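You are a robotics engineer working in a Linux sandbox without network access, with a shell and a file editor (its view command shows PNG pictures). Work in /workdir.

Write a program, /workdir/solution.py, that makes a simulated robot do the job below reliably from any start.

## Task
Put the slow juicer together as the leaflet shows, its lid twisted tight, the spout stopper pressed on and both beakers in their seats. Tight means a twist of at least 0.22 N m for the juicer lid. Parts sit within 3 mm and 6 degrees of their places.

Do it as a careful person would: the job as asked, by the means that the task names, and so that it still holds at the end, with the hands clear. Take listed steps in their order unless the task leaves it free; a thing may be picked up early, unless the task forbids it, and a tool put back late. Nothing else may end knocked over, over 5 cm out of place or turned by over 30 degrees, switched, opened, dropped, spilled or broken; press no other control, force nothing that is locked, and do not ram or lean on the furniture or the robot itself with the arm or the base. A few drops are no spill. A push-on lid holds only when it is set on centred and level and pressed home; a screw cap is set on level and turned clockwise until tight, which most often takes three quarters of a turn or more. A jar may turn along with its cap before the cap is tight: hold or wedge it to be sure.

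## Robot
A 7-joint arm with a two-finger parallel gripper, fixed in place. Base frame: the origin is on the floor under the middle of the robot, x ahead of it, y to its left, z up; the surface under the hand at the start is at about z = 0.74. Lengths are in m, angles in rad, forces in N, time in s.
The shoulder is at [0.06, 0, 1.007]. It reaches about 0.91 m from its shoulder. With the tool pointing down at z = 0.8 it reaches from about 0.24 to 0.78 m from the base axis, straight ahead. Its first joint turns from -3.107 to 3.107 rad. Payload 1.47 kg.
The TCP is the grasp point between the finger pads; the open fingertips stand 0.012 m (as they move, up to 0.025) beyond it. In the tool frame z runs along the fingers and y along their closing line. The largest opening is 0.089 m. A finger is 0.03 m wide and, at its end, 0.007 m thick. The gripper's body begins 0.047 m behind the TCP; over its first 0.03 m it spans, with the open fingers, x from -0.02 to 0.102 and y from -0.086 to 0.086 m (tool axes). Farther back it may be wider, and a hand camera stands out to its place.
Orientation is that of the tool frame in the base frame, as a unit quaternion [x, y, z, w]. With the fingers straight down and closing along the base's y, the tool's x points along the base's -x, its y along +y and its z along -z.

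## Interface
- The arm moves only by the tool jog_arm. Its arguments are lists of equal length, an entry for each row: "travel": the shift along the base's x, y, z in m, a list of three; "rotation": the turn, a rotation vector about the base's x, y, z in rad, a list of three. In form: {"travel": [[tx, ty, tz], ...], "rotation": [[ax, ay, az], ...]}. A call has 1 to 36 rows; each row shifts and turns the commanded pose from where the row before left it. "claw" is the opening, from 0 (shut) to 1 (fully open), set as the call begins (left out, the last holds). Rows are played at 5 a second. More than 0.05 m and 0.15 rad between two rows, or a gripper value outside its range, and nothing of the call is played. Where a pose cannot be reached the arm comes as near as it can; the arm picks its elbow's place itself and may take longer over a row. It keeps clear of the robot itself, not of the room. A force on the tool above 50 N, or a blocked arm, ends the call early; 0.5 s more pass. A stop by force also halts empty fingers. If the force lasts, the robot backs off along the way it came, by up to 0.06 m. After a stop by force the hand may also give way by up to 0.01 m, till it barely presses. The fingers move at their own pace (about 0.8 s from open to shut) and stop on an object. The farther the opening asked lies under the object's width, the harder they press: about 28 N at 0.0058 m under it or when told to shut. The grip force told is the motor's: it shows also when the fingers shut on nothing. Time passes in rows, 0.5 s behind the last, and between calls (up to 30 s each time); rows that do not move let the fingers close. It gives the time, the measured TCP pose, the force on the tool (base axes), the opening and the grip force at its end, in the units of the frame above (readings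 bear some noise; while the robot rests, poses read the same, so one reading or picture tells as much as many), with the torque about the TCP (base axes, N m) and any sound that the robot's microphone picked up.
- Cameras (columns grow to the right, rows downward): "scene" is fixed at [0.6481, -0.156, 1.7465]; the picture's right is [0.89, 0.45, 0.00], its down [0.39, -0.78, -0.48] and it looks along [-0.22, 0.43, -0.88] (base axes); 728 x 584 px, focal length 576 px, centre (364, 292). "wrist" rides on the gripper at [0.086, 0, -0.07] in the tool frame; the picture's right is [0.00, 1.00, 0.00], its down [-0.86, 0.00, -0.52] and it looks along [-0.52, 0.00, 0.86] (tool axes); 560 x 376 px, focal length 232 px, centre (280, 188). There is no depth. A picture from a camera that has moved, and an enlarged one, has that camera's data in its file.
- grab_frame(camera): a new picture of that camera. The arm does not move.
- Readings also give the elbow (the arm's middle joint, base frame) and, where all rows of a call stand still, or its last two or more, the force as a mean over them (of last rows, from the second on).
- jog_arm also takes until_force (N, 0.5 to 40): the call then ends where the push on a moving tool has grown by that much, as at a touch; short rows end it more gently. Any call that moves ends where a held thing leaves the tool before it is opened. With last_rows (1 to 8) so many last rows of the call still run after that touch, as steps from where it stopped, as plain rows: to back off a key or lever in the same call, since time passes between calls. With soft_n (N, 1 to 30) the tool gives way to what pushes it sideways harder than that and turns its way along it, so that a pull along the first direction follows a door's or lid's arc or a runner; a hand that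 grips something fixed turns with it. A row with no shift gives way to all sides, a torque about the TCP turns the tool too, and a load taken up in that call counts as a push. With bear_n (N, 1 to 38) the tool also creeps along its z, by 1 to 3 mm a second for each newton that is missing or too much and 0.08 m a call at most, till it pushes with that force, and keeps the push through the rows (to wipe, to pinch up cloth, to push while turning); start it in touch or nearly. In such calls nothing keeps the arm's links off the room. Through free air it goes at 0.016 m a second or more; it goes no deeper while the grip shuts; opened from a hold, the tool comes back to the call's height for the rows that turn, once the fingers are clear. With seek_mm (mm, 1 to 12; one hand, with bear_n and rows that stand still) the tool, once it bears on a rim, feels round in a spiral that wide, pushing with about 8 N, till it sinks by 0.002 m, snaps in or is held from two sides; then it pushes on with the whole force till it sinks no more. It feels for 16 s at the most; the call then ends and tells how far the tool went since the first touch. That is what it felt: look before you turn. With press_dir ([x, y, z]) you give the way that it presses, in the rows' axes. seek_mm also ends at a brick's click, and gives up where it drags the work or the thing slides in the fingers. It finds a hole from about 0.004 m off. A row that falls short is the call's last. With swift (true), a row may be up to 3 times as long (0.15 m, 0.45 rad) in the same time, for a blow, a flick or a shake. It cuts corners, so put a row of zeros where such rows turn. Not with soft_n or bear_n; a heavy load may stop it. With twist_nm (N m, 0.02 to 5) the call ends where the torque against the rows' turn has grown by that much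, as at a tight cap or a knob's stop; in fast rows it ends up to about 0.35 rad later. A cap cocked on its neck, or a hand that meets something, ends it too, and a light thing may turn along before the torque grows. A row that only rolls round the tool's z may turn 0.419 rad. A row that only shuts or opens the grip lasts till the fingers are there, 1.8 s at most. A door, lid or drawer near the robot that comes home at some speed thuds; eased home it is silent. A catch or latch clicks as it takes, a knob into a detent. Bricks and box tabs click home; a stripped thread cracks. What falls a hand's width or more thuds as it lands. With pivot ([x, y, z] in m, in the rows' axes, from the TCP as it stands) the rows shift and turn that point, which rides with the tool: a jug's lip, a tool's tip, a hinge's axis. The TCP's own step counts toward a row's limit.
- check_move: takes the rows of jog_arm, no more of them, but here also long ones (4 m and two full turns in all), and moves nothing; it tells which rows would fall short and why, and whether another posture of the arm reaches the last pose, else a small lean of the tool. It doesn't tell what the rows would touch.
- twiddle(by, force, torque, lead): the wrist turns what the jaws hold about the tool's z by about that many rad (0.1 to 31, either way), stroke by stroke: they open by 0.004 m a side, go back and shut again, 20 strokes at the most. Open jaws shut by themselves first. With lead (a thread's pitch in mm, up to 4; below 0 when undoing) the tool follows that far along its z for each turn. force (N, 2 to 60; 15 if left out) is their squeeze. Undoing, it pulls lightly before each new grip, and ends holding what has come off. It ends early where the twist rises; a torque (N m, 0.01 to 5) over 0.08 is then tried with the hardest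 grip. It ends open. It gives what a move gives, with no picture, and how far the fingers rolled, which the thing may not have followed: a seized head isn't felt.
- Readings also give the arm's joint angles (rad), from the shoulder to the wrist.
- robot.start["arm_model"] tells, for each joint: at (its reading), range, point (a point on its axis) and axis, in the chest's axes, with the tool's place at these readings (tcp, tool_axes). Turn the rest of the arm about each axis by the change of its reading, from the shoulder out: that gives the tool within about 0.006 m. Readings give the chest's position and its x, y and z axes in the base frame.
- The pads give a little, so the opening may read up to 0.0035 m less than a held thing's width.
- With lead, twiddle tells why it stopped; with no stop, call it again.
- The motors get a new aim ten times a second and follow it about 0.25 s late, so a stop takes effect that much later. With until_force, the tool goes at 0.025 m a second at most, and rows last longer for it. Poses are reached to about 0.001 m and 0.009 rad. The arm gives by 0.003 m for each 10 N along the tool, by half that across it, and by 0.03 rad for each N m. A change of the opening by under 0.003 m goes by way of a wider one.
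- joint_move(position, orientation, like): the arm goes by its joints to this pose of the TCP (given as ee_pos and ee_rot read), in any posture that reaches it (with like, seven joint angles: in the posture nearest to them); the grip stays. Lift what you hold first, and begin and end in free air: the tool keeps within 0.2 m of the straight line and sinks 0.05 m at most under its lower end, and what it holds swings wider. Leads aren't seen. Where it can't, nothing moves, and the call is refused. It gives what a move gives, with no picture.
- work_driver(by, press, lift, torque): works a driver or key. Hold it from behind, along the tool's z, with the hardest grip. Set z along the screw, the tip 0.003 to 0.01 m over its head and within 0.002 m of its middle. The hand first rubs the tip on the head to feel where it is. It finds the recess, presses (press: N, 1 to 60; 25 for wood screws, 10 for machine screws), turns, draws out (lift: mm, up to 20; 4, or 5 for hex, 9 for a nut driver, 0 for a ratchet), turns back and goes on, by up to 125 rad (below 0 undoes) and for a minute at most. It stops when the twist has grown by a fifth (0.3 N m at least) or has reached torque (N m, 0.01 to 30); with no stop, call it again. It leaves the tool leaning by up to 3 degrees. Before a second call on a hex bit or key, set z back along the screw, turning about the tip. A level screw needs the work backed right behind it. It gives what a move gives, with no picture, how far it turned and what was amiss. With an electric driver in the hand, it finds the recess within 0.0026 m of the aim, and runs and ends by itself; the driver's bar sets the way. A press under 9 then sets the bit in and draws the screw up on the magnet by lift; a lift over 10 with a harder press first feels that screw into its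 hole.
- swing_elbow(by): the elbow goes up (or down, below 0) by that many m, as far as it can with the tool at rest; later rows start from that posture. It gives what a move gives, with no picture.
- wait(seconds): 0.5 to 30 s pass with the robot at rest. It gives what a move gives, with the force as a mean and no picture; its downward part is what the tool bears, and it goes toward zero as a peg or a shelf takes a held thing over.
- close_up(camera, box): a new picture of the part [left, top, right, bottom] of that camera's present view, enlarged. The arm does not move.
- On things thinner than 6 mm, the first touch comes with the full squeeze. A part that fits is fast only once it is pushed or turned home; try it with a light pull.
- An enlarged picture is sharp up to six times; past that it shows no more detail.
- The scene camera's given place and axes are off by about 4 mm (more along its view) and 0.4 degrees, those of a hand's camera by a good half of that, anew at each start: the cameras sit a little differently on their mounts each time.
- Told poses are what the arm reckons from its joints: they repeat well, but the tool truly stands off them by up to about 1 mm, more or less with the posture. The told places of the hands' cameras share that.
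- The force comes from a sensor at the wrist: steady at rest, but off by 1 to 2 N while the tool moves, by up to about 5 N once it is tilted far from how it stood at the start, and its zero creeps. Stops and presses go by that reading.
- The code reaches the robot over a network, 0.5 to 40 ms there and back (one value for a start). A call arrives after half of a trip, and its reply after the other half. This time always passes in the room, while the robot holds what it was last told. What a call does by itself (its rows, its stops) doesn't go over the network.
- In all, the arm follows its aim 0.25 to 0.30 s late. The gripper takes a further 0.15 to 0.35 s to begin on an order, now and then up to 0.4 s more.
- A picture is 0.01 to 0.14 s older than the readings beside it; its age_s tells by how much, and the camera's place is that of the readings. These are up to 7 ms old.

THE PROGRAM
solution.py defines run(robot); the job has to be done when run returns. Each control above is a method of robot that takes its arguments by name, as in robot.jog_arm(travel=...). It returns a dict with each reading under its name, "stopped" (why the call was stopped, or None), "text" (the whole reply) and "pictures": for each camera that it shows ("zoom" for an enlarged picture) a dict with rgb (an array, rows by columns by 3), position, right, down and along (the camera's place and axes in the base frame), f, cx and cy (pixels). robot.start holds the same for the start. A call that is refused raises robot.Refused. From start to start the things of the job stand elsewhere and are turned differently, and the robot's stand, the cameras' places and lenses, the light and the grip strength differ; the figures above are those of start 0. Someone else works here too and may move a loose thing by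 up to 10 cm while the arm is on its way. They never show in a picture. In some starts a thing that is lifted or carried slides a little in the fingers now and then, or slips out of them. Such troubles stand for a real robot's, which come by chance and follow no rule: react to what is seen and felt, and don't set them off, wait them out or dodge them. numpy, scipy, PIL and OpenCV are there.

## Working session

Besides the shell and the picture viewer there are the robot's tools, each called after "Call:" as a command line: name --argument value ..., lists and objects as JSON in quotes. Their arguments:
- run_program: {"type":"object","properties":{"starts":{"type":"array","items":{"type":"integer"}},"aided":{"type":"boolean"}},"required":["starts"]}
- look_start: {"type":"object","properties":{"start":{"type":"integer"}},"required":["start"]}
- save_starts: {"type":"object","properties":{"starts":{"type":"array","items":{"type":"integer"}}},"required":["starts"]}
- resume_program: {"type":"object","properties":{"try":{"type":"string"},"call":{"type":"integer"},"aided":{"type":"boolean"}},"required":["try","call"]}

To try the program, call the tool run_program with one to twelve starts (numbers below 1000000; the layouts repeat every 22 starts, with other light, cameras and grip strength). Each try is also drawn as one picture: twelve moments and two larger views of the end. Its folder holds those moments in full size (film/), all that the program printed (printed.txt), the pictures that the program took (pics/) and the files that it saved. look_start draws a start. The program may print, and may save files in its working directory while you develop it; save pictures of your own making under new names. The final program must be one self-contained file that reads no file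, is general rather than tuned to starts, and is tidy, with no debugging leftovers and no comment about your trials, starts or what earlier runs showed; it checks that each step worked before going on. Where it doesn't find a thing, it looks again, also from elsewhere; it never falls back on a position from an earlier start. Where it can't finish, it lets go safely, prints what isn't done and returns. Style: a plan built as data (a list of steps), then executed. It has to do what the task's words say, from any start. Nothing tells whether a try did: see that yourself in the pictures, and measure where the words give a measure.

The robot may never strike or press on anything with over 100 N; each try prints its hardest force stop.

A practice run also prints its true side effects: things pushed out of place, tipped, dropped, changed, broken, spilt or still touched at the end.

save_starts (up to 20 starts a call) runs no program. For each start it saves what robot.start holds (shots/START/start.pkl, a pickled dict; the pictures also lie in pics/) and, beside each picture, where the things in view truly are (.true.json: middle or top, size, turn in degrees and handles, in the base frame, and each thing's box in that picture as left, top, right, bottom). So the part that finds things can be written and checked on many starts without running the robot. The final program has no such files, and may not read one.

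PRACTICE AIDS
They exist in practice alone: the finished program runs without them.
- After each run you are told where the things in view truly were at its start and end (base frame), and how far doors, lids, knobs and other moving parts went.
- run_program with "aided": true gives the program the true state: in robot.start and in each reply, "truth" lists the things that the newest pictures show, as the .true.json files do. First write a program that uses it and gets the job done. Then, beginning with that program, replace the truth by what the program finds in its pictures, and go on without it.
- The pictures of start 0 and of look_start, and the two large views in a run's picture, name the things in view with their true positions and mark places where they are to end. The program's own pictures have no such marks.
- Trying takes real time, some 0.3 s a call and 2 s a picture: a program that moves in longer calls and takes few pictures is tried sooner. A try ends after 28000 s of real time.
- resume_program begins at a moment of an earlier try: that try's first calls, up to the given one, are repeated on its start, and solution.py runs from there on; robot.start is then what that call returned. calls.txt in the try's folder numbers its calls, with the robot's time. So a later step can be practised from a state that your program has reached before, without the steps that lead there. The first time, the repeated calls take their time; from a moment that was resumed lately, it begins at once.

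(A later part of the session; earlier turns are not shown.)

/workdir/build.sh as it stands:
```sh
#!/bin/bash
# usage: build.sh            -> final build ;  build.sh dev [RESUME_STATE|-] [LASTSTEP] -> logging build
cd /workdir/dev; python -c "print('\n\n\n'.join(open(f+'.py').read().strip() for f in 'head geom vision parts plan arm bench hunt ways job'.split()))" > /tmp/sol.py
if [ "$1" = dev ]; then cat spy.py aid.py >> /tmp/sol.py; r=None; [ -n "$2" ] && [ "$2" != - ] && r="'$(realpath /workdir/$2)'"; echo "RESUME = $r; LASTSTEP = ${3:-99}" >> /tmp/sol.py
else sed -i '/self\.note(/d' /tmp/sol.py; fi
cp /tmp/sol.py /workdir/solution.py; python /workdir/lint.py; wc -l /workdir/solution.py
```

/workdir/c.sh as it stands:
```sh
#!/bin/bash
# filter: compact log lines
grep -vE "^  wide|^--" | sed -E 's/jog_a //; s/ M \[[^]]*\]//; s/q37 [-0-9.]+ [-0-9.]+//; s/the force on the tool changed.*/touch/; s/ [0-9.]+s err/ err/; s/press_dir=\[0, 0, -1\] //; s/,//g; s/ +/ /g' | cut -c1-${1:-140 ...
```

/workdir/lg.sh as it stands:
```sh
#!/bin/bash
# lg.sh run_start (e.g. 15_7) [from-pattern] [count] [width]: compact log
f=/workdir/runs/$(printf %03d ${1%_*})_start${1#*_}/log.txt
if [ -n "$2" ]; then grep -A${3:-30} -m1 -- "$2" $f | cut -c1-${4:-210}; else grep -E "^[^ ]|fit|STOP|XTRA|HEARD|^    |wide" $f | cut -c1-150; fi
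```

Call:
run_program --starts '[94,95,96,97,98,99,100,101]'

```text
start 94: the program ran to its end; ended at 627 s after 385 calls; force stops 0; side effects: none; picture: runs/034_start94/film.png
truly, at the start (base frame, m): juicer base middle [0.481, 0.433, 0.815], turned -56.0 degrees; juice beaker middle [0.076, 0.775, 0.78], turned 53.0 degrees; pulp beaker middle [0.69, -0.046, 0.78], turned -147.0 degrees; juice sieve middle [0.427, 0.141, 0.755], turned 96.0 degrees; juicer bowl middle [0.281, 0.717, 0.767], turned 121.0 degrees; pulp gate middle [0.396, 0.26, 0.762], turned -47.0 degrees; sealing ring middle [0.747, 0.21, 0.746], turned -168.0 degrees; wiper cage middle [0.668, 0.298, 0.773], turned 130.0 degrees; strainer basket middle [0.566, 0.183, 0.781], turned -16.0 degrees; juicer auger middle [0.708, 0.132, 0.782], turned -68.0 degrees; feed hopper middle [0.113, 0.599, 0.76], turned -41.0 degrees; food pusher middle [0.613, 0.081, 0.783], turned 168.0 degrees; spout stopper middle [0.279, 0.301, 0.75], turned -87.0 degrees; juicer lid middle [0.221, 0.418, 0.79], turned -135.0 degrees; small drying stand middle [0.396, 0.26, 0.746], turned -47.0 degrees
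truly, at the end (base frame, m): juicer base middle [0.481, 0.434, 0.815], turned -56.0 degrees; juice beaker middle [0.541, 0.345, 0.793], turned 57.0 degrees; pulp beaker middle [0.422, 0.521, 0.793], turned -38.0 degrees; juice sieve middle [0.541, 0.345, 0.83], turned 175.0 degrees; juicer bowl middle [0.482, 0.432, 0.882], turned -57.0 degrees; pulp gate middle [0.434, 0.507, 0.877], turned 33.0 degrees; wiper cage middle [0.481, 0.434, 0.893], turned 147.0 degrees; strainer basket middle [0.481, 0.433, 0.901], turned 16.0 degrees; juicer auger middle [0.481, 0.434, 0.916], turned -36.0 degrees; feed hopper middle [0.481, 0.434, 1.008], turned -62.0 degrees; food pusher middle [0.481, 0.435, 1.004], turned -168.0 degrees; spout stopper middle [0.527, 0.362, 0.881], turned -25.0 degrees; juicer lid middle [0.481, 0.434, 0.952], turned 24.0 degrees; small drying stand middle [0.396, 0.26, 0.746], turned -47.0 degrees
The juicer is put together.

start 95: the program ran to its end; ended at 694 s after 410 calls; force stops 0; side effects: none; picture: runs/034_start95/film.png
truly, at the start (base frame, m): juicer base middle [0.476, 0.505, 0.815], turned -44.0 degrees; juice beaker middle [0.262, 0.669, 0.78], turned -105.0 degrees; pulp beaker middle [0.747, 0.074, 0.78], turned -21.0 degrees; juice sieve middle [0.275, 0.475, 0.755], turned -147.0 degrees; juicer bowl middle [0.203, 0.81, 0.767], turned 60.0 degrees; pulp gate middle [0.361, 0.41, 0.762], turned -27.0 degrees; sealing ring middle [0.378, 0.279, 0.746], turned -14.0 degrees; wiper cage middle [0.697, 0.325, 0.773], turned -69.0 degrees; strainer basket middle [0.619, 0.208, 0.781], turned 115.0 degrees; juicer auger middle [0.489, 0.177, 0.782], turned -130.0 degrees; feed hopper middle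 [0.028, 0.669, 0.76], turned 28.0 degrees; food pusher middle [0.446, 0.249, 0.783], turned -165.0 degrees; spout stopper middle [0.519, 0.254, 0.75], turned 147.0 degrees; juicer lid middle [0.165, 0.568, 0.79], turned -49.0 degrees; small drying stand middle [0.361, 0.41, 0.746], turned -27.0 degrees
truly, at the end (base frame, m): juicer base middle [0.476, 0.505, 0.815], turned -44.0 degrees; juice beaker middle [0.554, 0.432, 0.793], turned -73.0 degrees; pulp beaker middle [0.398, 0.579, 0.793], turned -26.0 degrees; juice sieve middle [0.554, 0.433, 0.83], turned 142.0 degrees; juicer bowl middle [0.477, 0.504, 0.882], turned -45.0 degrees; pulp gate middle [0.414, 0.567, 0.877], turned 46.0 degrees; wiper cage middle [0.476, 0.505, 0.893], turned -54.0 degrees; strainer basket middle [0.476, 0.505, 0.901], turned 146.0 degrees; juicer auger middle [0.476, 0.505, 0.916], turned -100.0 degrees; feed hopper middle [0.476, 0.505, 1.008], turned 45.0 degrees; food pusher middle [0.476, 0.505, 1.004], turned -162.0 degrees; spout stopper middle [0.536, 0.446, 0.881], turned 72.0 degrees; juicer lid middle [0.476, 0.506, 0.952], turned 104.0 degrees; small drying stand middle [0.362, 0.41, 0.746], turned -27.0 degrees
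set in pulp beaker: stopped in row 1: the held thing left the tool
The juicer is put together.

start 96: the program ran to its end; ended at 655 s after 402 calls; force stops 0; side effects: none; picture: runs/034_start96/film.png
truly, at the start (base frame, m): juicer base middle [0.41, 0.539, 0.815], turned -47.0 degrees; juice beaker middle [0.166, 0.796, 0.78], turned -135.0 degrees; pulp beaker middle [0.669, 0.133, 0.78], turned 27.0 degrees; juice sieve middle [0.237, 0.515, 0.755], turned 112.0 degrees; juicer bowl middle [0.296, 0.756, 0.767], turned 48.0 degrees; pulp gate middle [0.266, 0.381, 0.762], turned -30.0 degrees; sealing ring middle [0.384, 0.268, 0.746], turned 171.0 degrees; wiper cage middle [0.632, 0.433, 0.773], turned -124.0 degrees; strainer basket middle [0.556, 0.332, 0.781], turned 31.0 degrees; juicer auger middle [0.481, 0.207, 0.782], turned 18.0 degrees; feed hopper middle [0.027, 0.777, 0.76], turned -32.0 degrees; food pusher middle [0.706, 0.307, 0.783], turned -34.0 degrees; spout stopper middle [0.356, 0.441, 0.75], turned 110.0 degrees; juicer lid middle [0.141, 0.611, 0.79], turned 35.0 degrees; small drying stand middle [0.266, 0.381, 0.746], turned -30.0 degrees
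truly, at the end (base frame, m): juicer base middle [0.41, 0.539, 0.815], turned -47.0 degrees; juice beaker middle [0.482, 0.461, 0.793], turned -107.0 degrees; pulp beaker middle [0.338, 0.617, 0.793], turned 130.0 degrees; juice sieve middle [0.483, 0.462, 0.83], turned 140.0 degrees; juicer bowl middle [0.411, 0.538, 0.882], turned -49.0 degrees; pulp gate middle [0.352, 0.604, 0.877], turned 42.0 degrees; wiper cage middle [0.41, 0.539, 0.893], turned -127.0 degrees; strainer basket middle [0.41, 0.539, 0.901], turned 57.0 degrees; juicer auger middle [0.408, 0.538, 0.916], turned 44.0 degrees; feed hopper middle [0.41, 0.54, 1.008], turned -37.0 degrees; food pusher middle [0.409, 0.54, 1.004], turned -12.0 degrees; spout stopper middle [0.466, 0.475, 0.881], turned 90.0 degrees; juicer lid middle [0.409, 0.539, 0.952], turned -172.0 degrees; small drying stand middle [0.266, 0.381, 0.746], turned -30.0 degrees
The juicer is put together.

start 97: the program ran to its end; ended at 647 s after 413 calls; force stops 0; side effects: none; picture: runs/034_start97/film.png
truly, at the start (base frame, m): juicer base middle [0.485, 0.333, 0.815], turned -45.0 degrees; juice beaker middle [0.157, 0.75, 0.78], turned 19.0 degrees; pulp beaker middle [0.776, 0.077, 0.78], turned 99.0 degrees; juice sieve middle [0.315, 0.289, 0.755], turned 101.0 degrees; juicer bowl middle [0.311, 0.636, 0.767], turned -57.0 degrees; pulp gate middle [0.424, 0.125, 0.762], turned -35.0 degrees; sealing ring middle [0.601, 0.053, 0.746], turned 96.0 degrees; wiper cage middle [0.646, 0.167, 0.773], turned 131.0 degrees; strainer basket middle [0.801, 0.237, 0.781], turned -178.0 degrees; juicer auger middle [0.54, -0.001, 0.782], turned 43.0 degrees; feed hopper middle [0.052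, 0.649, 0.76], turned -115.0 degrees; food pusher middle [0.483, 0.173, 0.783], turned 33.0 degrees; spout stopper middle [0.684, 0.29, 0.75], turned 83.0 degrees; juicer lid middle [0.216, 0.435, 0.79], turned -64.0 degrees
truly, at the end (base frame, m): juicer base middle [0.485, 0.333, 0.815], turned -45.0 degrees; juice beaker middle [0.56, 0.258, 0.793], turned 33.0 degrees; pulp beaker middle [0.41, 0.409, 0.793], turned 83.0 degrees; juice sieve middle [0.56, 0.259, 0.83], turned 11.0 degrees; juicer bowl middle [0.487, 0.332, 0.882], turned -46.0 degrees; pulp gate middle [0.426, 0.397, 0.877], turned 44.0 degrees; wiper cage middle [0.485, 0.334, 0.893], turned 144.0 degrees; strainer basket middle [0.485, 0.335, 0.901], turned -151.0 degrees; juicer auger middle [0.484, 0.334, 0.916], turned 56.0 degrees; feed hopper middle [0.485, 0.334, 1.008], turned -160.0 degrees; food pusher middle [0.485, 0.333, 1.004], turned 63.0 degrees; spout stopper middle [0.544, 0.272, 0.881], turned 6.0 degrees; juicer lid middle [0.485, 0.334, 0.952], turned 91.0 degrees
set in auger: the auger does not go into its seat
The juicer is put together.

start 98: the program ran to its end; ended at 857 s after 482 calls; force stops 0; side effects: none; picture: runs/034_start98/film.png
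truly, at the start (base frame, m): juicer base middle [0.541, 0.483, 0.815], turned 150.0 degrees; juice beaker middle [0.103, 0.683, 0.78], turned -162.0 degrees; pulp beaker middle [0.799, 0.067, 0.78], turned 67.0 degrees; juice sieve middle [0.324, 0.422, 0.755], turned 34.0 degrees; juicer bowl middle [0.197, 0.815, 0.767], turned -28.0 degrees; pulp gate middle [0.451, 0.333, 0.762], turned -53.0 degrees; sealing ring middle [0.398, 0.302, 0.746], turned -143.0 degrees; wiper cage middle [0.81, 0.329, 0.773], turned -40.0 degrees; strainer basket middle [0.691, 0.208, 0.781], turned -21.0 degrees; juicer auger middle [0.525, 0.255, 0.782], turned -146.0 degrees; feed hopper middle [0.202, 0.557, 0.76], turned 35.0 degrees; food pusher middle [0.582, 0.132, 0.783], turned 129.0 degrees; spout stopper middle [0.415, 0.409, 0.75], turned -121.0 degrees; juicer lid middle [0.328, 0.611, 0.79], turned -43.0 degrees
truly, at the end (base frame, m): juicer base middle [0.541, 0.483, 0.815], turned 150.0 degrees; juice beaker middle [0.449, 0.536, 0.793], turned -119.0 degrees; pulp beaker middle [0.633, 0.431, 0.793], turned 38.0 degrees; juice sieve middle [0.449, 0.537, 0.83], turned -28.0 degrees; juicer bowl middle [0.54, 0.484, 0.882], turned 149.0 degrees; pulp gate middle [0.616, 0.438, 0.877], turned 59.0 degrees; wiper cage middle [0.541, 0.483, 0.893], turned -36.0 degrees; strainer basket middle [0.542, 0.483, 0.901], turned 7.0 degrees; juicer auger middle [0.541, 0.482, 0.916], turned -128.0 degrees; feed hopper middle [0.541, 0.483, 1.008], turned 94.0 degrees; food pusher middle [0.541, 0.483, 1.004], turned 158.0 degrees; spout stopper middle [0.468, 0.526, 0.881], turned -136.0 degrees; juicer lid middle [0.541, 0.483, 0.952], turned 126.0 degrees; small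 drying stand middle [0.451, 0.333, 0.746], turned -53.0 degrees
set in gate: the gate does not go into its seat
set in gate: the gate cannot be brought to its seat in this grasp
set in gate: stopped in row 3: the held thing left the tool
The juicer is put together.

start 99: the program ran to its end; ended at 716 s after 435 calls; force stops 0; side effects: none; picture: runs/034_start99/film.png
truly, at the start (base frame, m): juicer base middle [0.482, 0.344, 0.815], turned -38.0 degrees; juice beaker middle [0.015, 0.641, 0.78], turned 140.0 degrees; pulp beaker middle [0.727, -0.005, 0.78], turned 127.0 degrees; juice sieve middle [0.309, 0.31, 0.755], turned -154.0 degrees; juicer bowl middle [0.324, 0.596, 0.767], turned -60.0 degrees; pulp gate middle [0.479, 0.174, 0.762], turned -57.0 degrees; sealing ring middle [0.346, 0.201, 0.746], turned -50.0 degrees; wiper cage middle [0.763, 0.303, 0.773], turned -34.0 degrees; strainer basket middle [0.61, 0.075, 0.781], turned -67.0 degrees; juicer auger middle [0.836, 0.184, 0.782], turned -28.0 degrees; feed hopper middle [0.066, 0.527, 0.76], turned -73.0 degrees; food pusher middle [0.451, 0.096, 0.783], turned -33.0 degrees; spout stopper middle [0.186, 0.311, 0.75], turned 128.0 degrees; juicer lid middle [0.213, 0.427, 0.79], turned -60.0 degrees; small drying stand middle [0.479, 0.174, 0.746], turned -57.0 degrees
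truly, at the end (base frame, m): juicer base middle [0.482, 0.344, 0.815], turned -38.0 degrees; pulp beaker middle [0.398, 0.41, 0.793], turned -105.0 degrees; juice sieve middle [0.567, 0.28, 0.83], turned 127.0 degrees; juicer bowl middle [0.483, 0.343, 0.882], turned -39.0 degrees; pulp gate middle [0.414, 0.399, 0.877], turned 51.0 degrees; wiper cage middle [0.482, 0.344, 0.893], turned 2.0 degrees; strainer basket middle [0.482, 0.344, 0.901], turned -46.0 degrees; juicer auger middle [0.481, 0.345, 0.916], turned -8.0 degrees; feed hopper middle [0.482, 0.345, 1.008], turned -103.0 degrees; food pusher middle [0.482, 0.345, 1.004], turned -1.0 degrees; spout stopper middle [0.548, 0.29, 0.881], turned -138.0 degrees; juicer lid middle [0.482, 0.344, 0.952], turned 88.0 degrees; small drying stand middle [0.479, 0.174, 0.746], turned -57.0 degrees
press on stopper: the stopper is not seen in its seat
The juicer is put together.

start 100: the program ran to its end; ended at 910 s after 544 calls; force stops 0; side effects: none; picture: runs/034_start100/film.png
truly, at the start (base frame, m): juicer base middle [0.374, 0.429, 0.815], turned -44.0 degrees; juice beaker middle [0.093, 0.678, 0.78], turned -129.0 degrees; pulp beaker middle [0.701, 0.183, 0.78], turned 105.0 degrees; juice sieve middle [0.201, 0.411, 0.755], turned 64.0 degrees; juicer bowl middle [0.286, 0.742, 0.767], turned 134.0 degrees; pulp gate middle [0.383, 0.241, 0.762], turned -42.0 degrees; sealing ring middle [0.284, 0.246, 0.746], turned -134.0 degrees; wiper cage middle [0.56, 0.287, 0.773], turned 50.0 degrees; strainer basket middle [0.457, 0.177, 0.781], turned -137.0 degrees; juicer auger middle [0.691, 0.008, 0.782], turned -137.0 degrees; feed hopper middle [0.099,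 0.492, 0.76], turned -33.0 degrees; food pusher middle [0.571, 0.071, 0.783], turned 15.0 degrees; spout stopper middle [0.491, 0.458, 0.75], turned -30.0 degrees; juicer lid middle [0.191, 0.615, 0.79], turned -46.0 degrees; small drying stand middle [0.383, 0.241, 0.746], turned -42.0 degrees
truly, at the end (base frame, m): juicer base middle [0.374, 0.429, 0.815], turned -44.0 degrees; juice beaker middle [0.45, 0.356, 0.793], turned 102.0 degrees; pulp beaker middle [0.298, 0.503, 0.793], turned -149.0 degrees; juice sieve middle [0.45, 0.356, 0.83], turned -26.0 degrees; juicer bowl middle [0.376, 0.428, 0.882], turned -46.0 degrees; pulp gate middle [0.314, 0.492, 0.877], turned 45.0 degrees; wiper cage middle [0.374, 0.428, 0.893], turned 68.0 degrees; strainer basket middle [0.373, 0.428, 0.901], turned -105.0 degrees; juicer auger middle [0.374, 0.43, 0.916], turned 0.0 degrees; feed hopper middle [0.375, 0.429, 1.008], turned -92.0 degrees; food pusher middle [0.375, 0.429, 1.004], turned 60.0 degrees; spout stopper middle [0.434, 0.369, 0.881], turned 120.0 degrees; juicer lid middle [0.374, 0.429, 0.952], turned 123.0 degrees; small drying stand middle [0.383, 0.24, 0.746], turned -42.0 degrees; slow juicer leaflet middle [0.604, 0.567, 0.873], turned -48.0 degrees
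set in auger: the auger does not go into its seat
set in auger: the auger does not go into its seat
set in auger: the auger is not seen in its seat
set in auger: the auger does not go into its seat
The juicer is put together.

start 101: the program ran to its end; ended at 1203 s after 594 calls; force stops 0; side effects: none; picture: runs/034_start101/film.png
truly, at the start (base frame, m): juicer base middle [0.479, 0.479, 0.815], turned -53.0 degrees; juice beaker middle [0.116, 0.732, 0.78], turned 69.0 degrees; pulp beaker middle [0.518, 0.124, 0.78], turned -129.0 degrees; juice sieve middle [0.258, 0.432, 0.755], turned -47.0 degrees; juicer bowl middle [0.291, 0.778, 0.767], turned -41.0 degrees; pulp gate middle [0.352, 0.307, 0.762], turned -20.0 degrees; sealing ring middle [0.411, 0.358, 0.746], turned -5.0 degrees; wiper cage middle [0.699, 0.336, 0.773], turned -54.0 degrees; strainer basket middle [0.565, 0.251, 0.781], turned -39.0 degrees; juicer auger middle [0.694, 0.178, 0.782], turned -117.0 degrees; feed hopper middle [-0.002, 0.671, 0.76], turned -45.0 degrees; food pusher middle [0.629, 0.113, 0.783], turned 135.0 degrees; spout stopper middle [0.43, 0.298, 0.75], turned 84.0 degrees; juicer lid middle [0.213, 0.609, 0.79], turned 5.0 degrees; small drying stand middle [0.352, 0.307, 0.746], turned -20.0 degrees
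truly, at the end (base frame, m): juicer base middle [0.479, 0.479, 0.815], turned -53.0 degrees; juice beaker middle [0.543, 0.393, 0.793], turned 49.0 degrees; pulp beaker middle [0.415, 0.563, 0.793], turned -32.0 degrees; juice sieve middle [0.544, 0.393, 0.83], turned -8.0 degrees; juicer bowl middle [0.48, 0.477, 0.882], turned -54.0 degrees; pulp gate middle [0.429, 0.549, 0.877], turned 36.0 degrees; wiper cage middle [0.479, 0.479, 0.893], turned -2.0 degrees; strainer basket middle [0.479, 0.479, 0.901], turned 113.0 degrees; juicer auger middle [0.479, 0.48, 0.916], turned -82.0 degrees; feed hopper middle [0.48, 0.479, 1.008], turned -76.0 degrees; food pusher middle [0.48, 0.479, 1.004], turned 159.0 degrees; spout stopper middle [0.529, 0.41, 0.881], turned -166.0 degrees; juicer lid middle [0.479, 0.479, 0.952], turned 147.0 degrees; small drying stand middle [0.352, 0.307, 0.746], turned -20.0 degrees
set in basket: stopped in row 10: the held thing left the tool
set in lid: stopped in row 9: the held thing left the tool
The juicer is put together.
```

```bash
cd /workdir; ls runs/034_start100/pics/*.png | sed 's/.*\///; s/.png//' | tail -90 | tr '\n' ' '; echo;  ls runs/034_start97/pics/*.png | sed 's/.*\///; s/.png//' | tail -50 | tr '\n' ' '; cat mont.py
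```

```text
226_scene 228_zoom 236_zoom 240_zoom 248_zoom 251_scene 253_zoom 255_scene 257_zoom 264_zoom 267_zoom 273_zoom 279_zoom 282_scene 284_zoom 287_scene 289_zoom 296_zoom 299_zoom 306_zoom 308_scene 310_zoom 312_scene 314_zoom 321_zoom 324_zoom 331_zoom 334_scene 336_zoom 339_scene 341_zoom 348_zoom 351_zoom 358_zoom 362_zoom 366_zoom 372_zoom 375_zoom 379_zoom 383_zoom 388_zoom 393_zoom 399_scene 401_zoom 403_scene 405_zoom 412_zoom 415_zoom 421_zoom 425_zoom 427_scene 429_zoom 431_scene 433_zoom 440_zoom 443_zoom 447_zoom 451_zoom 456_zoom 461_zoom 467_scene 469_zoom 471_scene 473_zoom 480_zoom 483_zoom 489_zoom 492_zoom 496_scene 498_zoom 500_scene 502_zoom 509_zoom 512_zoom 518_zoom 532_zoom 535_scene 537_zoom 539_scene 541_zoom 548_zoom 551_zoom 560_zoom 562_scene 564_zoom 566_scene 568_zoom 575_zoom 578_zoom 584_zoom 
253_zoom 259_zoom 262_scene 264_zoom 266_scene 268_zoom 275_zoom 278_zoom 285_zoom 287_scene 289_zoom 291_scene 293_zoom 300_zoom 303_zoom 313_zoom 315_scene 317_zoom 319_scene 321_zoom 328_zoom 331_zoom 336_zoom 339_zoom 342_zoom 346_zoom 349_zoom 356_zoom 358_scene 360_zoom 362_scene 364_zoom 371_zoom 374_zoom 384_zoom 398_zoom 401_scene 403_zoom 406_scene 408_zoom 415_zoom 418_zoom 424_zoom 427_scene 429_zoom 431_scene 433_zoom 440_zoom 443_zoom 449_zoom import sys, cv2, numpy as np
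def mont(files, out, cols=2, scale=1.0, label=True):
    ims=[cv2.imread(f) if isinstance(f,str) else f for f in files]
    h=max(i.shape[0] for i in ims); w=max(i.shape[1] for i in ims)
    rows=(len(ims)+cols-1)//cols
    M=np.zeros((rows*h,cols*w,3),np.uint8)
    for k,i in enumerate(ims):
        r,c=divmod(k,cols); M[r*h:r*h+i.shape[0],c*w:c*w+i.shape[1]]=i
        if label and isinstance(files[k],str): cv2.putText(M,'/'.join(files[k].split('/')[-3:]),(c*w+4,r*h+16),0,0.5,(0,255,255),1)
    if scale!=1: M=cv2.resize(M,None,fx=scale,fy=scale,interpolation=cv2.INTER_AREA if scale<1 else cv2.INTER_CUBIC)
    cv2.imwrite(out,M)
if __name__=='__main__':
    mont(sys.argv[4:],sys.argv[1],int(sys.argv[2]),float(sys.argv[3]))
```

```bash
cd /workdir; P=runs/034_start100/pics; Q=runs/034_start97/pics; python mont.py tmp/m.png 4 0.75 $P/{348,351,358,362,366,372,375,379,388,393,415,421,425,443,447,461,483,489}_zoom.png $Q/{331,339}_zoom.png
```

```text
(no output)
```

View /workdir/tmp/m.png

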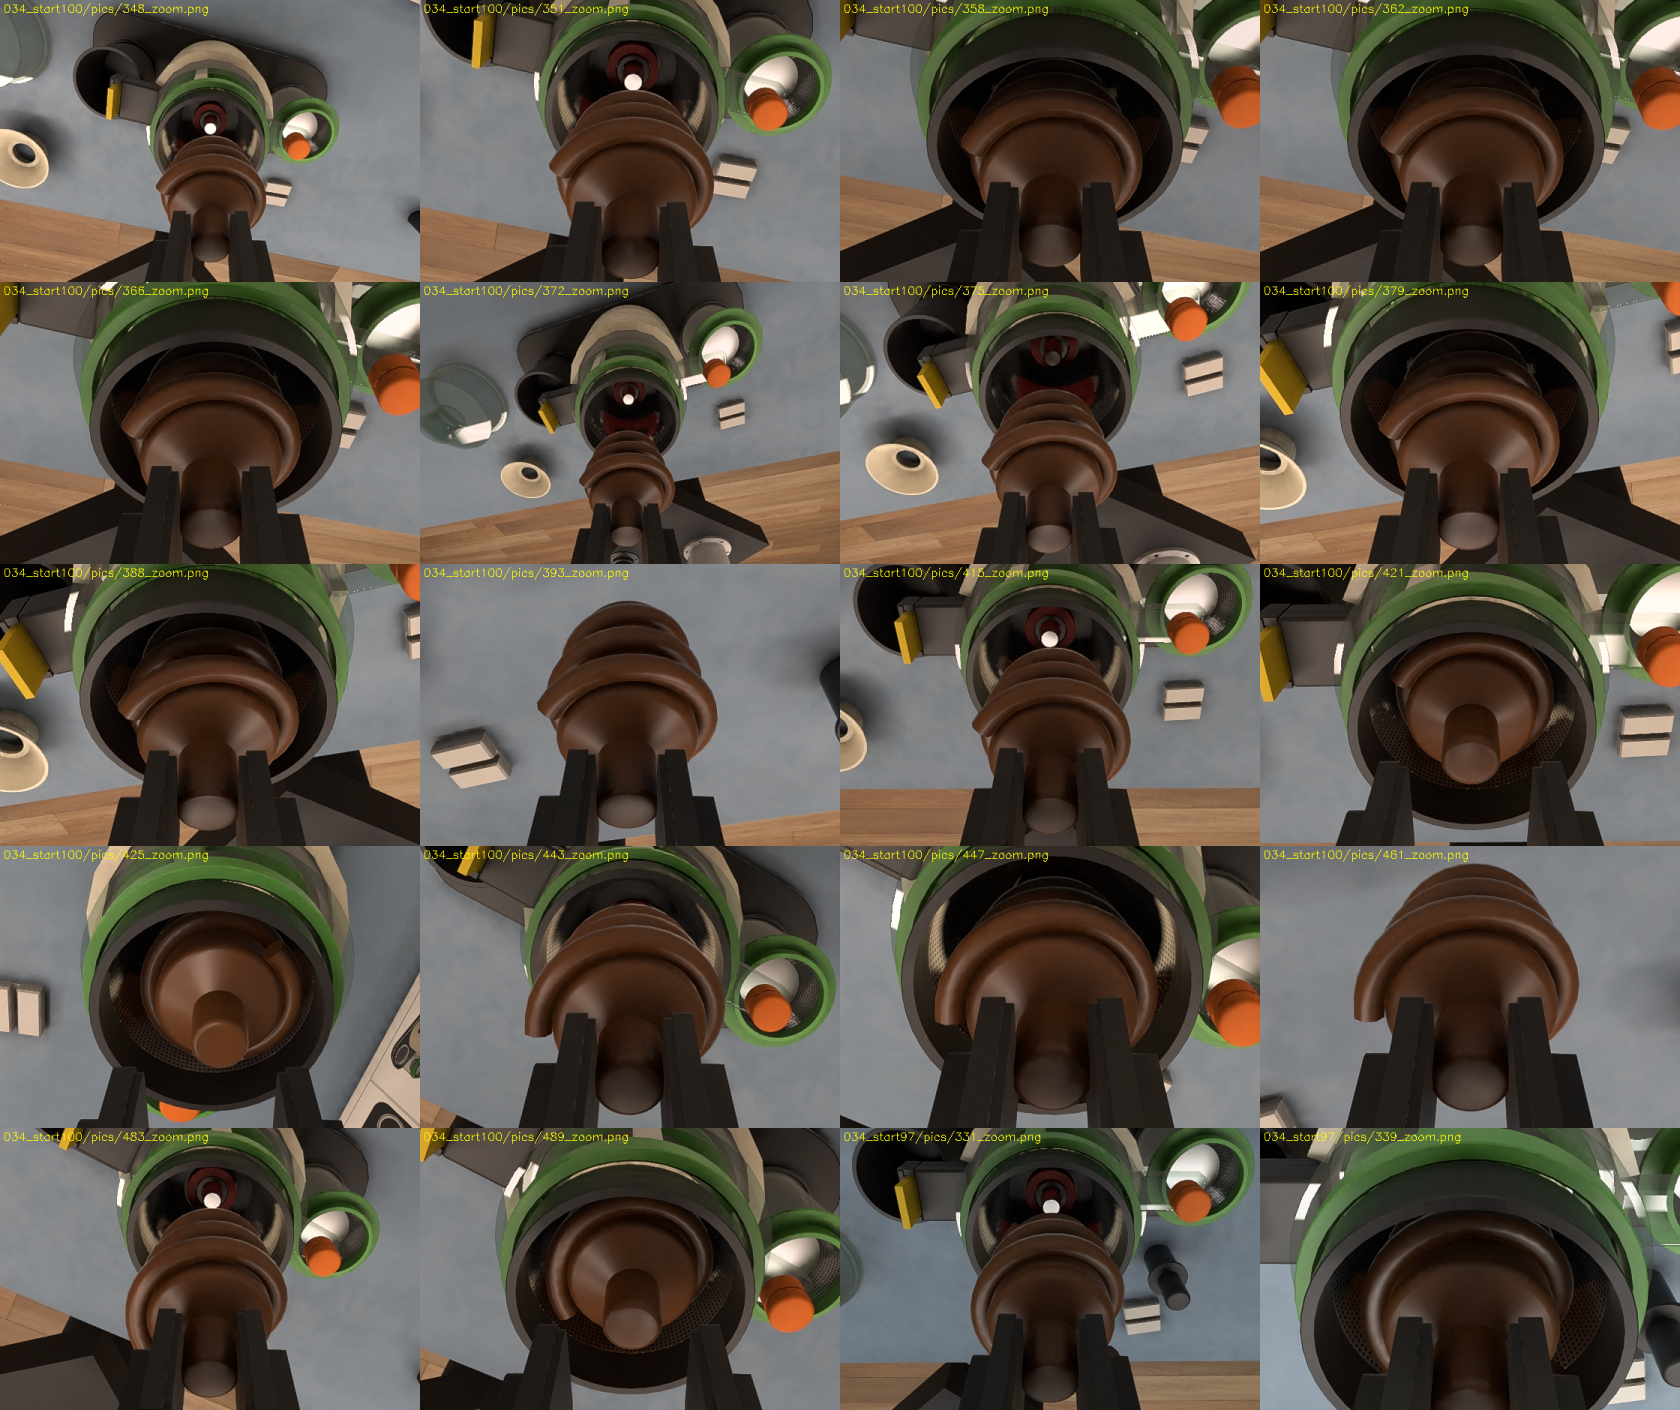

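```bash
cd /workdir; ./build.sh dev - 13
```

```text
2141 /workdir/solution.py
```

Call:
run_program --starts '[100,97,98,99]' --aided true

```text
start 100: the program ran to its end; ended at 594 s after 339 calls; force stops 0; side effects: none; picture: runs/035_start100/film.png
truly, at the start (base frame, m): juicer base middle [0.374, 0.429, 0.815], turned -44.0 degrees; juice beaker middle [0.093, 0.678, 0.78], turned -129.0 degrees; pulp beaker middle [0.701, 0.183, 0.78], turned 105.0 degrees; juice sieve middle [0.201, 0.411, 0.755], turned 64.0 degrees; juicer bowl middle [0.286, 0.742, 0.767], turned 134.0 degrees; pulp gate middle [0.383, 0.241, 0.762], turned -42.0 degrees; sealing ring middle [0.284, 0.246, 0.746], turned -134.0 degrees; wiper cage middle [0.56, 0.287, 0.773], turned 50.0 degrees; strainer basket middle [0.457, 0.177, 0.781], turned -137.0 degrees; juicer auger middle [0.691, 0.008, 0.782], turned -137.0 degrees; feed hopper middle [0.099, 0.492, 0.76], turned -33.0 degrees; food pusher middle [0.571, 0.071, 0.783], turned 15.0 degrees; spout stopper middle [0.491, 0.458, 0.75], turned -30.0 degrees; juicer lid middle [0.191, 0.615, 0.79], turned -46.0 degrees; small drying stand middle [0.383, 0.241, 0.746], turned -42.0 degrees
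truly, at the end (base frame, m): juicer base middle [0.374, 0.429, 0.815], turned -44.0 degrees; juice beaker middle [0.45, 0.354, 0.793], turned 112.0 degrees; pulp beaker middle [0.298, 0.503, 0.793], turned -149.0 degrees; juice sieve middle [0.45, 0.354, 0.83], turned 97.0 degrees; juicer bowl middle [0.375, 0.428, 0.882], turned -44.0 degrees; pulp gate middle [0.311, 0.49, 0.877], turned 46.0 degrees; wiper cage middle [0.374, 0.43, 0.893], turned 83.0 degrees; strainer basket middle [0.373, 0.429, 0.901], turned -106.0 degrees; juicer auger middle [0.374, 0.43, 0.916], turned -76.0 degrees; feed hopper middle [0.099, 0.492, 0.76], turned -33.0 degrees; food pusher middle [0.571, 0.071, 0.783], turned 15.0 degrees; spout stopper middle [0.435, 0.37, 0.881], turned 121.0 degrees; juicer lid middle [0.191, 0.615, 0.79], turned -46.0 degrees; small drying stand middle [0.382, 0.242, 0.746], turned -42.0 degrees; slow juicer leaflet middle [0.604, 0.567, 0.873], turned -48.0 degrees
set in juice beaker: something is in the way
set in cage: stopped in row 11: the held thing left the tool
The juicer is put together.
real 797

start 97: the program ran to its end; ended at 470 s after 306 calls; force stops 0; side effects: none; picture: runs/035_start97/film.png
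truly, at the start (base frame, m): juicer base middle [0.485, 0.333, 0.815], turned -45.0 degrees; juice beaker middle [0.157, 0.75, 0.78], turned 19.0 degrees; pulp beaker middle [0.776, 0.077, 0.78], turned 99.0 degrees; juice sieve middle [0.315, 0.289, 0.755], turned 101.0 degrees; juicer bowl middle [0.311, 0.636, 0.767], turned -57.0 degrees; pulp gate middle [0.424, 0.125, 0.762], turned -35.0 degrees; sealing ring middle [0.601, 0.053, 0.746], turned 96.0 degrees; wiper cage middle [0.646, 0.167, 0.773], turned 131.0 degrees; strainer basket middle [0.801, 0.237, 0.781], turned -178.0 degrees; juicer auger middle [0.54, -0.001, 0.782], turned 43.0 degrees; feed hopper middle [0.052, 0.649, 0.76], turned -115.0 degrees; food pusher middle [0.483, 0.173, 0.783], turned 33.0 degrees; spout stopper middle [0.684, 0.29, 0.75], turned 83.0 degrees; juicer lid middle [0.216, 0.435, 0.79], turned -64.0 degrees
truly, at the end (base frame, m): juicer base middle [0.485, 0.333, 0.815], turned -45.0 degrees; juice beaker middle [0.56, 0.258, 0.793], turned 33.0 degrees; pulp beaker middle [0.411, 0.411, 0.793], turned 83.0 degrees; juice sieve middle [0.56, 0.259, 0.83], turned 40.0 degrees; juicer bowl middle [0.487, 0.332, 0.882], turned -46.0 degrees; pulp gate middle [0.426, 0.396, 0.877], turned 44.0 degrees; wiper cage middle [0.486, 0.334, 0.893], turned 146.0 degrees; strainer basket middle [0.486, 0.335, 0.901], turned -151.0 degrees; juicer auger middle [0.485, 0.333, 0.916], turned 86.0 degrees; feed hopper middle [0.052, 0.649, 0.76], turned -115.0 degrees; food pusher middle [0.483, 0.173, 0.783], turned 33.0 degrees; spout stopper middle [0.544, 0.272, 0.881], turned 5.0 degrees; juicer lid middle [0.216, 0.435, 0.79], turned -64.0 degrees; small drying stand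 middle [0.424, 0.125, 0.746], turned -35.0 degrees; slow juicer leaflet middle [0.66, 0.578, 0.873], turned -50.0 degrees
The juicer is put together.
real 651

start 98: the program ran to its end; ended at 691 s after 384 calls; force stops 0; side effects: none; picture: runs/035_start98/film.png
truly, at the start (base frame, m): juicer base middle [0.541, 0.483, 0.815], turned 150.0 degrees; juice beaker middle [0.103, 0.683, 0.78], turned -162.0 degrees; pulp beaker middle [0.799, 0.067, 0.78], turned 67.0 degrees; juice sieve middle [0.324, 0.422, 0.755], turned 34.0 degrees; juicer bowl middle [0.197, 0.815, 0.767], turned -28.0 degrees; pulp gate middle [0.451, 0.333, 0.762], turned -53.0 degrees; sealing ring middle [0.398, 0.302, 0.746], turned -143.0 degrees; wiper cage middle [0.81, 0.329, 0.773], turned -40.0 degrees; strainer basket middle [0.691, 0.208, 0.781], turned -21.0 degrees; juicer auger middle [0.525, 0.255, 0.782], turned -146.0 degrees; feed hopper middle [0.202, 0.557, 0.76], turned 35.0 degrees; food pusher middle [0.582, 0.132, 0.783], turned 129.0 degrees; spout stopper middle [0.415, 0.409, 0.75], turned -121.0 degrees; juicer lid middle [0.328, 0.611, 0.79], turned -43.0 degrees
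truly, at the end (base frame, m): juicer base middle [0.541, 0.483, 0.815], turned 150.0 degrees; juice beaker middle [0.449, 0.536, 0.793], turned -120.0 degrees; pulp beaker middle [0.633, 0.431, 0.793], turned 38.0 degrees; juice sieve middle [0.449, 0.536, 0.83], turned -26.0 degrees; juicer bowl middle [0.54, 0.484, 0.882], turned 148.0 degrees; pulp gate middle [0.615, 0.437, 0.877], turned 59.0 degrees; wiper cage middle [0.541, 0.482, 0.893], turned -56.0 degrees; strainer basket middle [0.542, 0.482, 0.901], turned 7.0 degrees; juicer auger middle [0.542, 0.482, 0.916], turned -133.0 degrees; feed hopper middle [0.202, 0.557, 0.76], turned 35.0 degrees; food pusher middle [0.582, 0.132, 0.783], turned 129.0 degrees; spout stopper middle [0.469, 0.527, 0.881], turned -136.0 degrees; juicer lid middle [0.328, 0.611, 0.79], turned -43.0 degrees; small drying stand middle [0.451, 0.333, 0.746], turned -53.0 degrees; slow juicer leaflet middle [0.75, 0.654, 0.873], turned -49.0 degrees
set in cage: stopped in row 9: the held thing left the tool
The juicer is put together.
real 965

start 99: the program ran to its end; ended at 488 s after 308 calls; force stops 0; side effects: none; picture: runs/035_start99/film.png
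truly, at the start (base frame, m): juicer base middle [0.482, 0.344, 0.815], turned -38.0 degrees; juice beaker middle [0.015, 0.641, 0.78], turned 140.0 degrees; pulp beaker middle [0.727, -0.005, 0.78], turned 127.0 degrees; juice sieve middle [0.309, 0.31, 0.755], turned -154.0 degrees; juicer bowl middle [0.324, 0.596, 0.767], turned -60.0 degrees; pulp gate middle [0.479, 0.174, 0.762], turned -57.0 degrees; sealing ring middle [0.346, 0.201, 0.746], turned -50.0 degrees; wiper cage middle [0.763, 0.303, 0.773], turned -34.0 degrees; strainer basket middle [0.61, 0.075, 0.781], turned -67.0 degrees; juicer auger middle [0.836, 0.184, 0.782], turned -28.0 degrees; feed hopper middle [0.066, 0.527, 0.76], turned -73.0 degrees; food pusher middle [0.451, 0.096, 0.783], turned -33.0 degrees; spout stopper middle [0.186, 0.311, 0.75], turned 128.0 degrees; juicer lid middle [0.213, 0.427, 0.79], turned -60.0 degrees; small drying stand middle [0.479, 0.174, 0.746], turned -57.0 degrees
truly, at the end (base frame, m): juicer base middle [0.482, 0.344, 0.815], turned -38.0 degrees; juice beaker middle [0.566, 0.279, 0.793], turned 27.0 degrees; pulp beaker middle [0.398, 0.409, 0.793], turned -101.0 degrees; juice sieve middle [0.566, 0.28, 0.83], turned 127.0 degrees; juicer bowl middle [0.484, 0.344, 0.882], turned -38.0 degrees; pulp gate middle [0.413, 0.398, 0.877], turned 53.0 degrees; wiper cage middle [0.482, 0.345, 0.893], turned 4.0 degrees; strainer basket middle [0.482, 0.345, 0.901], turned -44.0 degrees; juicer auger middle [0.481, 0.345, 0.916], turned -6.0 degrees; feed hopper middle [0.066, 0.527, 0.76], turned -73.0 degrees; food pusher middle [0.451, 0.096, 0.783], turned -33.0 degrees; spout stopper middle [0.549, 0.293, 0.881], turned 42.0 degrees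; juicer lid middle [0.213, 0.427, 0.79], turned -60.0 degrees; small drying stand middle [0.479, 0.175, 0.746], turned -57.0 degrees; slow juicer leaflet middle [0.617, 0.587, 0.873], turned -43.0 degrees
The juicer is put together.
real 701
```

```bash
cd /workdir; cp tmp/final_b.py solution.py; for s in 100 97; do ./lg.sh 35_$s "== 13" 45 | ./c.sh 150 | grep -E "fit|lowered|seated|STOP|bear"; done; echo; ./lg.sh 35_100 "== 5" 45 | ./c.sh 170 | head -48
```

```text
 fit120 auger 0.70 d [3.4 -0.0 0.0] [0.0 0.0 0.0] at [692.0 7.0 0.0] err [1.0 -1.0 0.1] tilt 0/0.0
 fit121 auger 0.71 d [0.0 -0.4 0.0] [0.0 0.0 0.0] at [692.0 6.5 0.0] err [1.0 -1.5 0.1] tilt 0/0.0
 fit122 auger 0.52 d [-0.0 -0.1 -1.4] [0.0 0.0 0.0] at [373.6 428.6 227.5] err [0.5 -0.3 1.6] tilt 0/0.1
 fit123 auger 0.44 d [0.0 0.0 0.4] [-0.1 -0.0 -0.0] at [373.8 428.5 225.8] err [0.7 -0.3 -0.1] tilt 0/0.2
 fit124 base 0.61 d [-0.2 -0.0 0.1] [-0.0 -0.0 -0.1] at [374.4 428.6 0.0] err [0.4 -0.5 0.5] tilt 0/0.0 yaw -44.0/-44.4
 fit125 auger 0.49 d [0.0 -0.0 0.1] [-0.0 0.0 0.0] at [373.6 428.6 206.4] err [0.5 -0.4 1.5] tilt 0/0.1
 fit126 auger 0.53 d [0.2 -0.0 -0.0] [-0.0 0.2 0.0] at [373.8 428.9 206.6] err [0.6 -0.1 1.7] tilt 0/0.2
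 fit127 basket 0.69 d [-0.3 0.2 0.4] [-0.0 -0.0 -0.0] at [373.2 428.6 119.8] err [0.2 -0.5 -0.2] tilt 0/0.0
 #335 t=590.6 n=33 until_force=4 [374.3 430.5 968.9] F [0.6 0.1 0.2] gap 17.7 28.2 STOP row 32: touch
 lowered 1.62
 fit128 auger 0.73 d [0.1 -0.1 -0.4] [0.3 0.9 0.0] at [373.3 428.6 133.3] err [-0.1 -1.0 -0.6] tilt 0/1.0
 seated [ 0.09 -0.12 -0.43] lean 1.0 share 0.73
 fit124 auger 0.71 d [2.5 -0.9 0.0] [0.0 0.0 0.0] at [541.2 -1.5 0.0] err [1.2 -0.5 0.1] tilt 0/0.0
 fit125 auger 0.71 d [0.6 0.0 -0.0] [0.0 0.0 0.0] at [541.8 -1.5 0.0] err [1.8 -0.5 0.1] tilt 0/0.0
 fit126 auger 0.48 d [-0.0 -0.0 -0.6] [0.0 -0.0 -0.0] at [485.7 333.6 226.6] err [1.5 0.6 0.7] tilt 0/0.2
 fit127 auger 0.48 d [-0.1 -0.0 0.1] [0.2 -0.2 -0.0] at [485.2 333.5 225.9] err [1.3 0.5 -0.0] tilt 0/0.1
 fit128 base 0.66 d [0.3 0.5 0.1] [0.0 0.0 -0.1] at [485.4 332.7 0.3] err [0.4 -0.1 0.8] tilt 0/0.2 yaw -45.0/-45.8
 fit129 auger 0.50 d [-0.0 -0.0 0.2] [0.0 -0.0 -0.0] at [486.6 333.1 206.3] err [1.4 1.1 0.4] tilt 0/0.2
 fit130 auger 0.49 d [-0.0 -0.1 0.2] [0.3 -0.1 -0.0] at [486.2 333.3 206.3] err [1.3 1.2 0.4] tilt 0/0.2
 fit131 basket 0.69 d [0.1 0.3 0.4] [-0.0 -0.0 -0.0] at [485.7 333.6 119.7] err [-0.3 -1.4 -0.3] tilt 0/0.0
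 #302 t=466.5 n=33 until_force=4 [486.4 334.0 969.3] F [-1.0 -0.4 -0.1] gap 17.6 27.7 STOP row 33: touch
 lowered 0.71
 fit132 auger 0.65 d [0.0 -0.1 0.7] [0.2 0.4 0.0] at [485.8 333.5 134.4] err [1.2 0.6 0.5] tilt 0/0.5
 seated [ 0.03 -0.13 0.73] lean 0.5 share 0.65

== 5 set in juice beaker call 74 108.3 145
 #75 t=111.4 n=10 claw=0.96 [92.2 678.6 889.4] F [0.0 0.0 0.3] gap 85.3 0.0 
 fit47 juice beaker 0.73 d [-1.0 -1.0 -0.0] [0.0 0.0 0.0] at [92.7 677.2 -0.0] err [-0.4 -0.7 -0.0] tilt 0/0.0
 #79 t=114.9 n=2 until_force=8 [93.2 677.8 853.7] F [-0.1 -0.3 0.3] gap 85.3 0.0 
 #80 swing t=115.8 n=0 by=0.30 [92.9 677.9 854.1] F [-0.1 -0.2 0.4] gap 85.3 0.0 XTRA out of reach approached as far as the arm can: row 1
 fit48 juice beaker 0.74 d [-0.0 0.2 -0.1] [0.0 0.0 0.0] at [92.5 677.1 -0.1] err [-0.6 -0.8 -0.1] tilt 0/0.0
 #84 t=117.8 n=1 [93.5 678.4 845.5] F [-0.4 0.0 0.0] gap 85.3 0.1 
 #85 t=120.5 n=11 until_force=5 [93.4 678.4 803.5] F [-0.2 0.0 0.2] gap 85.3 0.1 
 #86 t=122.4 n=1 claw=0.00 [93.2 678.4 804.4] F [-0.3 0.0 0.1] gap 70.7 27.6 
 #87 t=123.5 n=3 [92.5 677.8 838.8] F [-0.2 -0.2 -0.8] gap 70.7 27.7 
 #88 t=131.9 n=34 [451.0 354.1 904.6] F [0.0 -0.3 -0.2] gap 70.7 27.7 
 fit49 juice beaker 0.59 d [-0.0 -0.1 -0.2] [0.0 0.0 0.0] at [450.8 354.1 100.7] err [-0.1 -1.0 -0.3] tilt 0/0.1
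 fit50 juice beaker 0.59 d [-0.0 -0.1 -0.2] [0.1 0.0 0.0] at [450.9 354.2 100.6] err [-0.1 -1.0 -0.4] tilt 0/0.2
 fit51 base 0.68 d [-0.2 0.6 -0.1] [-0.0 -0.0 -0.1] at [374.3 428.6 -0.3] err [0.4 -0.4 0.2] tilt 0/0.0 yaw -44.0/-44.2
 #91 t=137.8 n=4 until_force=8 [452.7 357.3 854.6] F [0.4 1.1 4.0] gap 52.4 0.5 STOP row 4: touch
set in juice beaker: something is in the way
 #92 t=140.3 n=1 claw=0.96 [452.8 357.4 854.4] F [0.1 0.0 0.1] gap 85.3 0.0 
 #93 t=145.1 n=21 [377.3 288.7 1156.6] F [0.3 0.5 -0.3] gap 85.3 0.2 
 #96 t=153.0 n=24 claw=1.00 [463.6 316.5 957.3] F [-0.1 0.2 0.2] gap 88.7 0.0 
 #99 t=158.3 n=19 claw=1.00 [481.4 382.6 957.3] F [-0.2 -0.1 0.1] gap 88.7 0.0 
 #102 t=163.3 n=17 claw=1.00 [413.7 371.2 957.6] F [0.1 -0.2 0.2] gap 88.7 0.1 
 any052 juice beaker merit 1.54 at [450. 353. 53.] tilt 0.0 err [ 0.3 -0.7 -0.3] true tilt 0
 fit53 juice beaker 0.71 d [0.2 -0.7 0.0] [0.4 0.5 0.0] at [450.2 353.9 12.7] err [0.4 -0.6 -0.3] tilt 0/0.6
 seated [ 0.17 -0.71 0.01] lean 0.6 share 0.71
== 6 set in sieve call 105 164.3 237
 #106 t=189.6 n=16 claw=0.82 [200.8 410.6 889.7] F [0.2 0.3 -0.3] gap 72.8 0.0 
 fit54 sieve 0.84 d [0.9 -0.5 -0.1] [0.0 0.0 0.0] at [201.2 410.4 -0.1] err [0.2 -0.6 0.4] tilt 0/0.0
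 #110 t=195.0 n=5 until_force=8 [201.7 411.3 807.5] F [0.3 -0.2 0.1] gap 72.8 0.2 
 fit55 sieve 0.83 d [-0.1 0.1 0.0] [0.0 0.0 0.0] at [201.2 410.3 -0.0] err [0.2 -0.7 0.5] tilt 0/0.0
 #114 t=197.1 n=1 [201.9 411.0 798.4] F [-0.1 0.1 0.0] gap 72.8 0.1 
 #115 t=198.5 n=4 until_force=5 [201.7 410.8 784.4] F [-0.1 0.2 0.1] gap 72.8 0.0 
 #116 t=200.2 n=1 claw=0.00 [201.8 410.7 784.6] F [0.0 0.2 0.1] gap 57.5 28.2 
 #117 t=201.3 n=3 [201.4 411.3 819.2] F [0.1 0.2 -0.6] gap 57.5 27.7 
 #118 t=206.5 n=18 [450.7 354.4 902.9] F [0.0 0.1 -0.3] gap 57.5 27.9 
 fit56 sieve 0.76 d [-0.0 0.0 -0.7] [-0.0 -0.0 0.0] at [450.4 354.0 119.0] err [0.4 -1.0 0.5] tilt 0/0.1
 fit57 sieve 0.78 d [-0.3 0.0 -0.4] [-0.0 -0.3 0.0] at [450.5 353.6 118.7] err [0.5 -1.3 0.2] tilt 0/0.3
 fit58 base 0.68 d [0.3 -0.2 -0.2] [0.0 -0.0 -0.1] at [374.4 428.3 -0.5] err [0.4 -0.7 0.0] tilt 0/0.0 yaw -44.0/-44.3
 #121 t=210.1 n=2 until_force=8 [450.5 353.8 881.1] F [0.3 -0.3 -0.2] gap 57.5 27.9 
 fit59 sieve 0.80 d [-0.0 0.0 0.1] [-0.0 -0.0 0.0] at [450.5 353.6 97.3] err [-0.6 -0.4 -0.2] tilt 0/0.1
 fit60 sieve 0.82 d [-0.2 0.0 0.2] [-0.1 -0.4 0.0] at [450.6 353.3 97.2] err [-0.5 -0.6 -0.3] tilt 0/0.5
 fit61 juice beaker 0.71 d [-0.1 -0.3 0.1] [-0.0 -0.0 -0.0] at [449.9 353.2 12.6] err [-0.1 -0.8 -0.4] tilt 0/0.0
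 #124 t=212.8 n=1 [450.5 354.0 881.4] F [-0.2 0.1 -0.4] gap 57.5 27.8 
 #125 t=215.5 n=13 until_force=4 [450.3 353.9 859.4] F [0.0 0.0 0.1] gap 57.5 27.6 STOP row 11: touch
 lowered 0.8
 #126 t=216.6 n=1 claw=0.82 [450.3 353.8 859.4] F [0.2 0.0 -0.1] gap 72.8 0.1 
```

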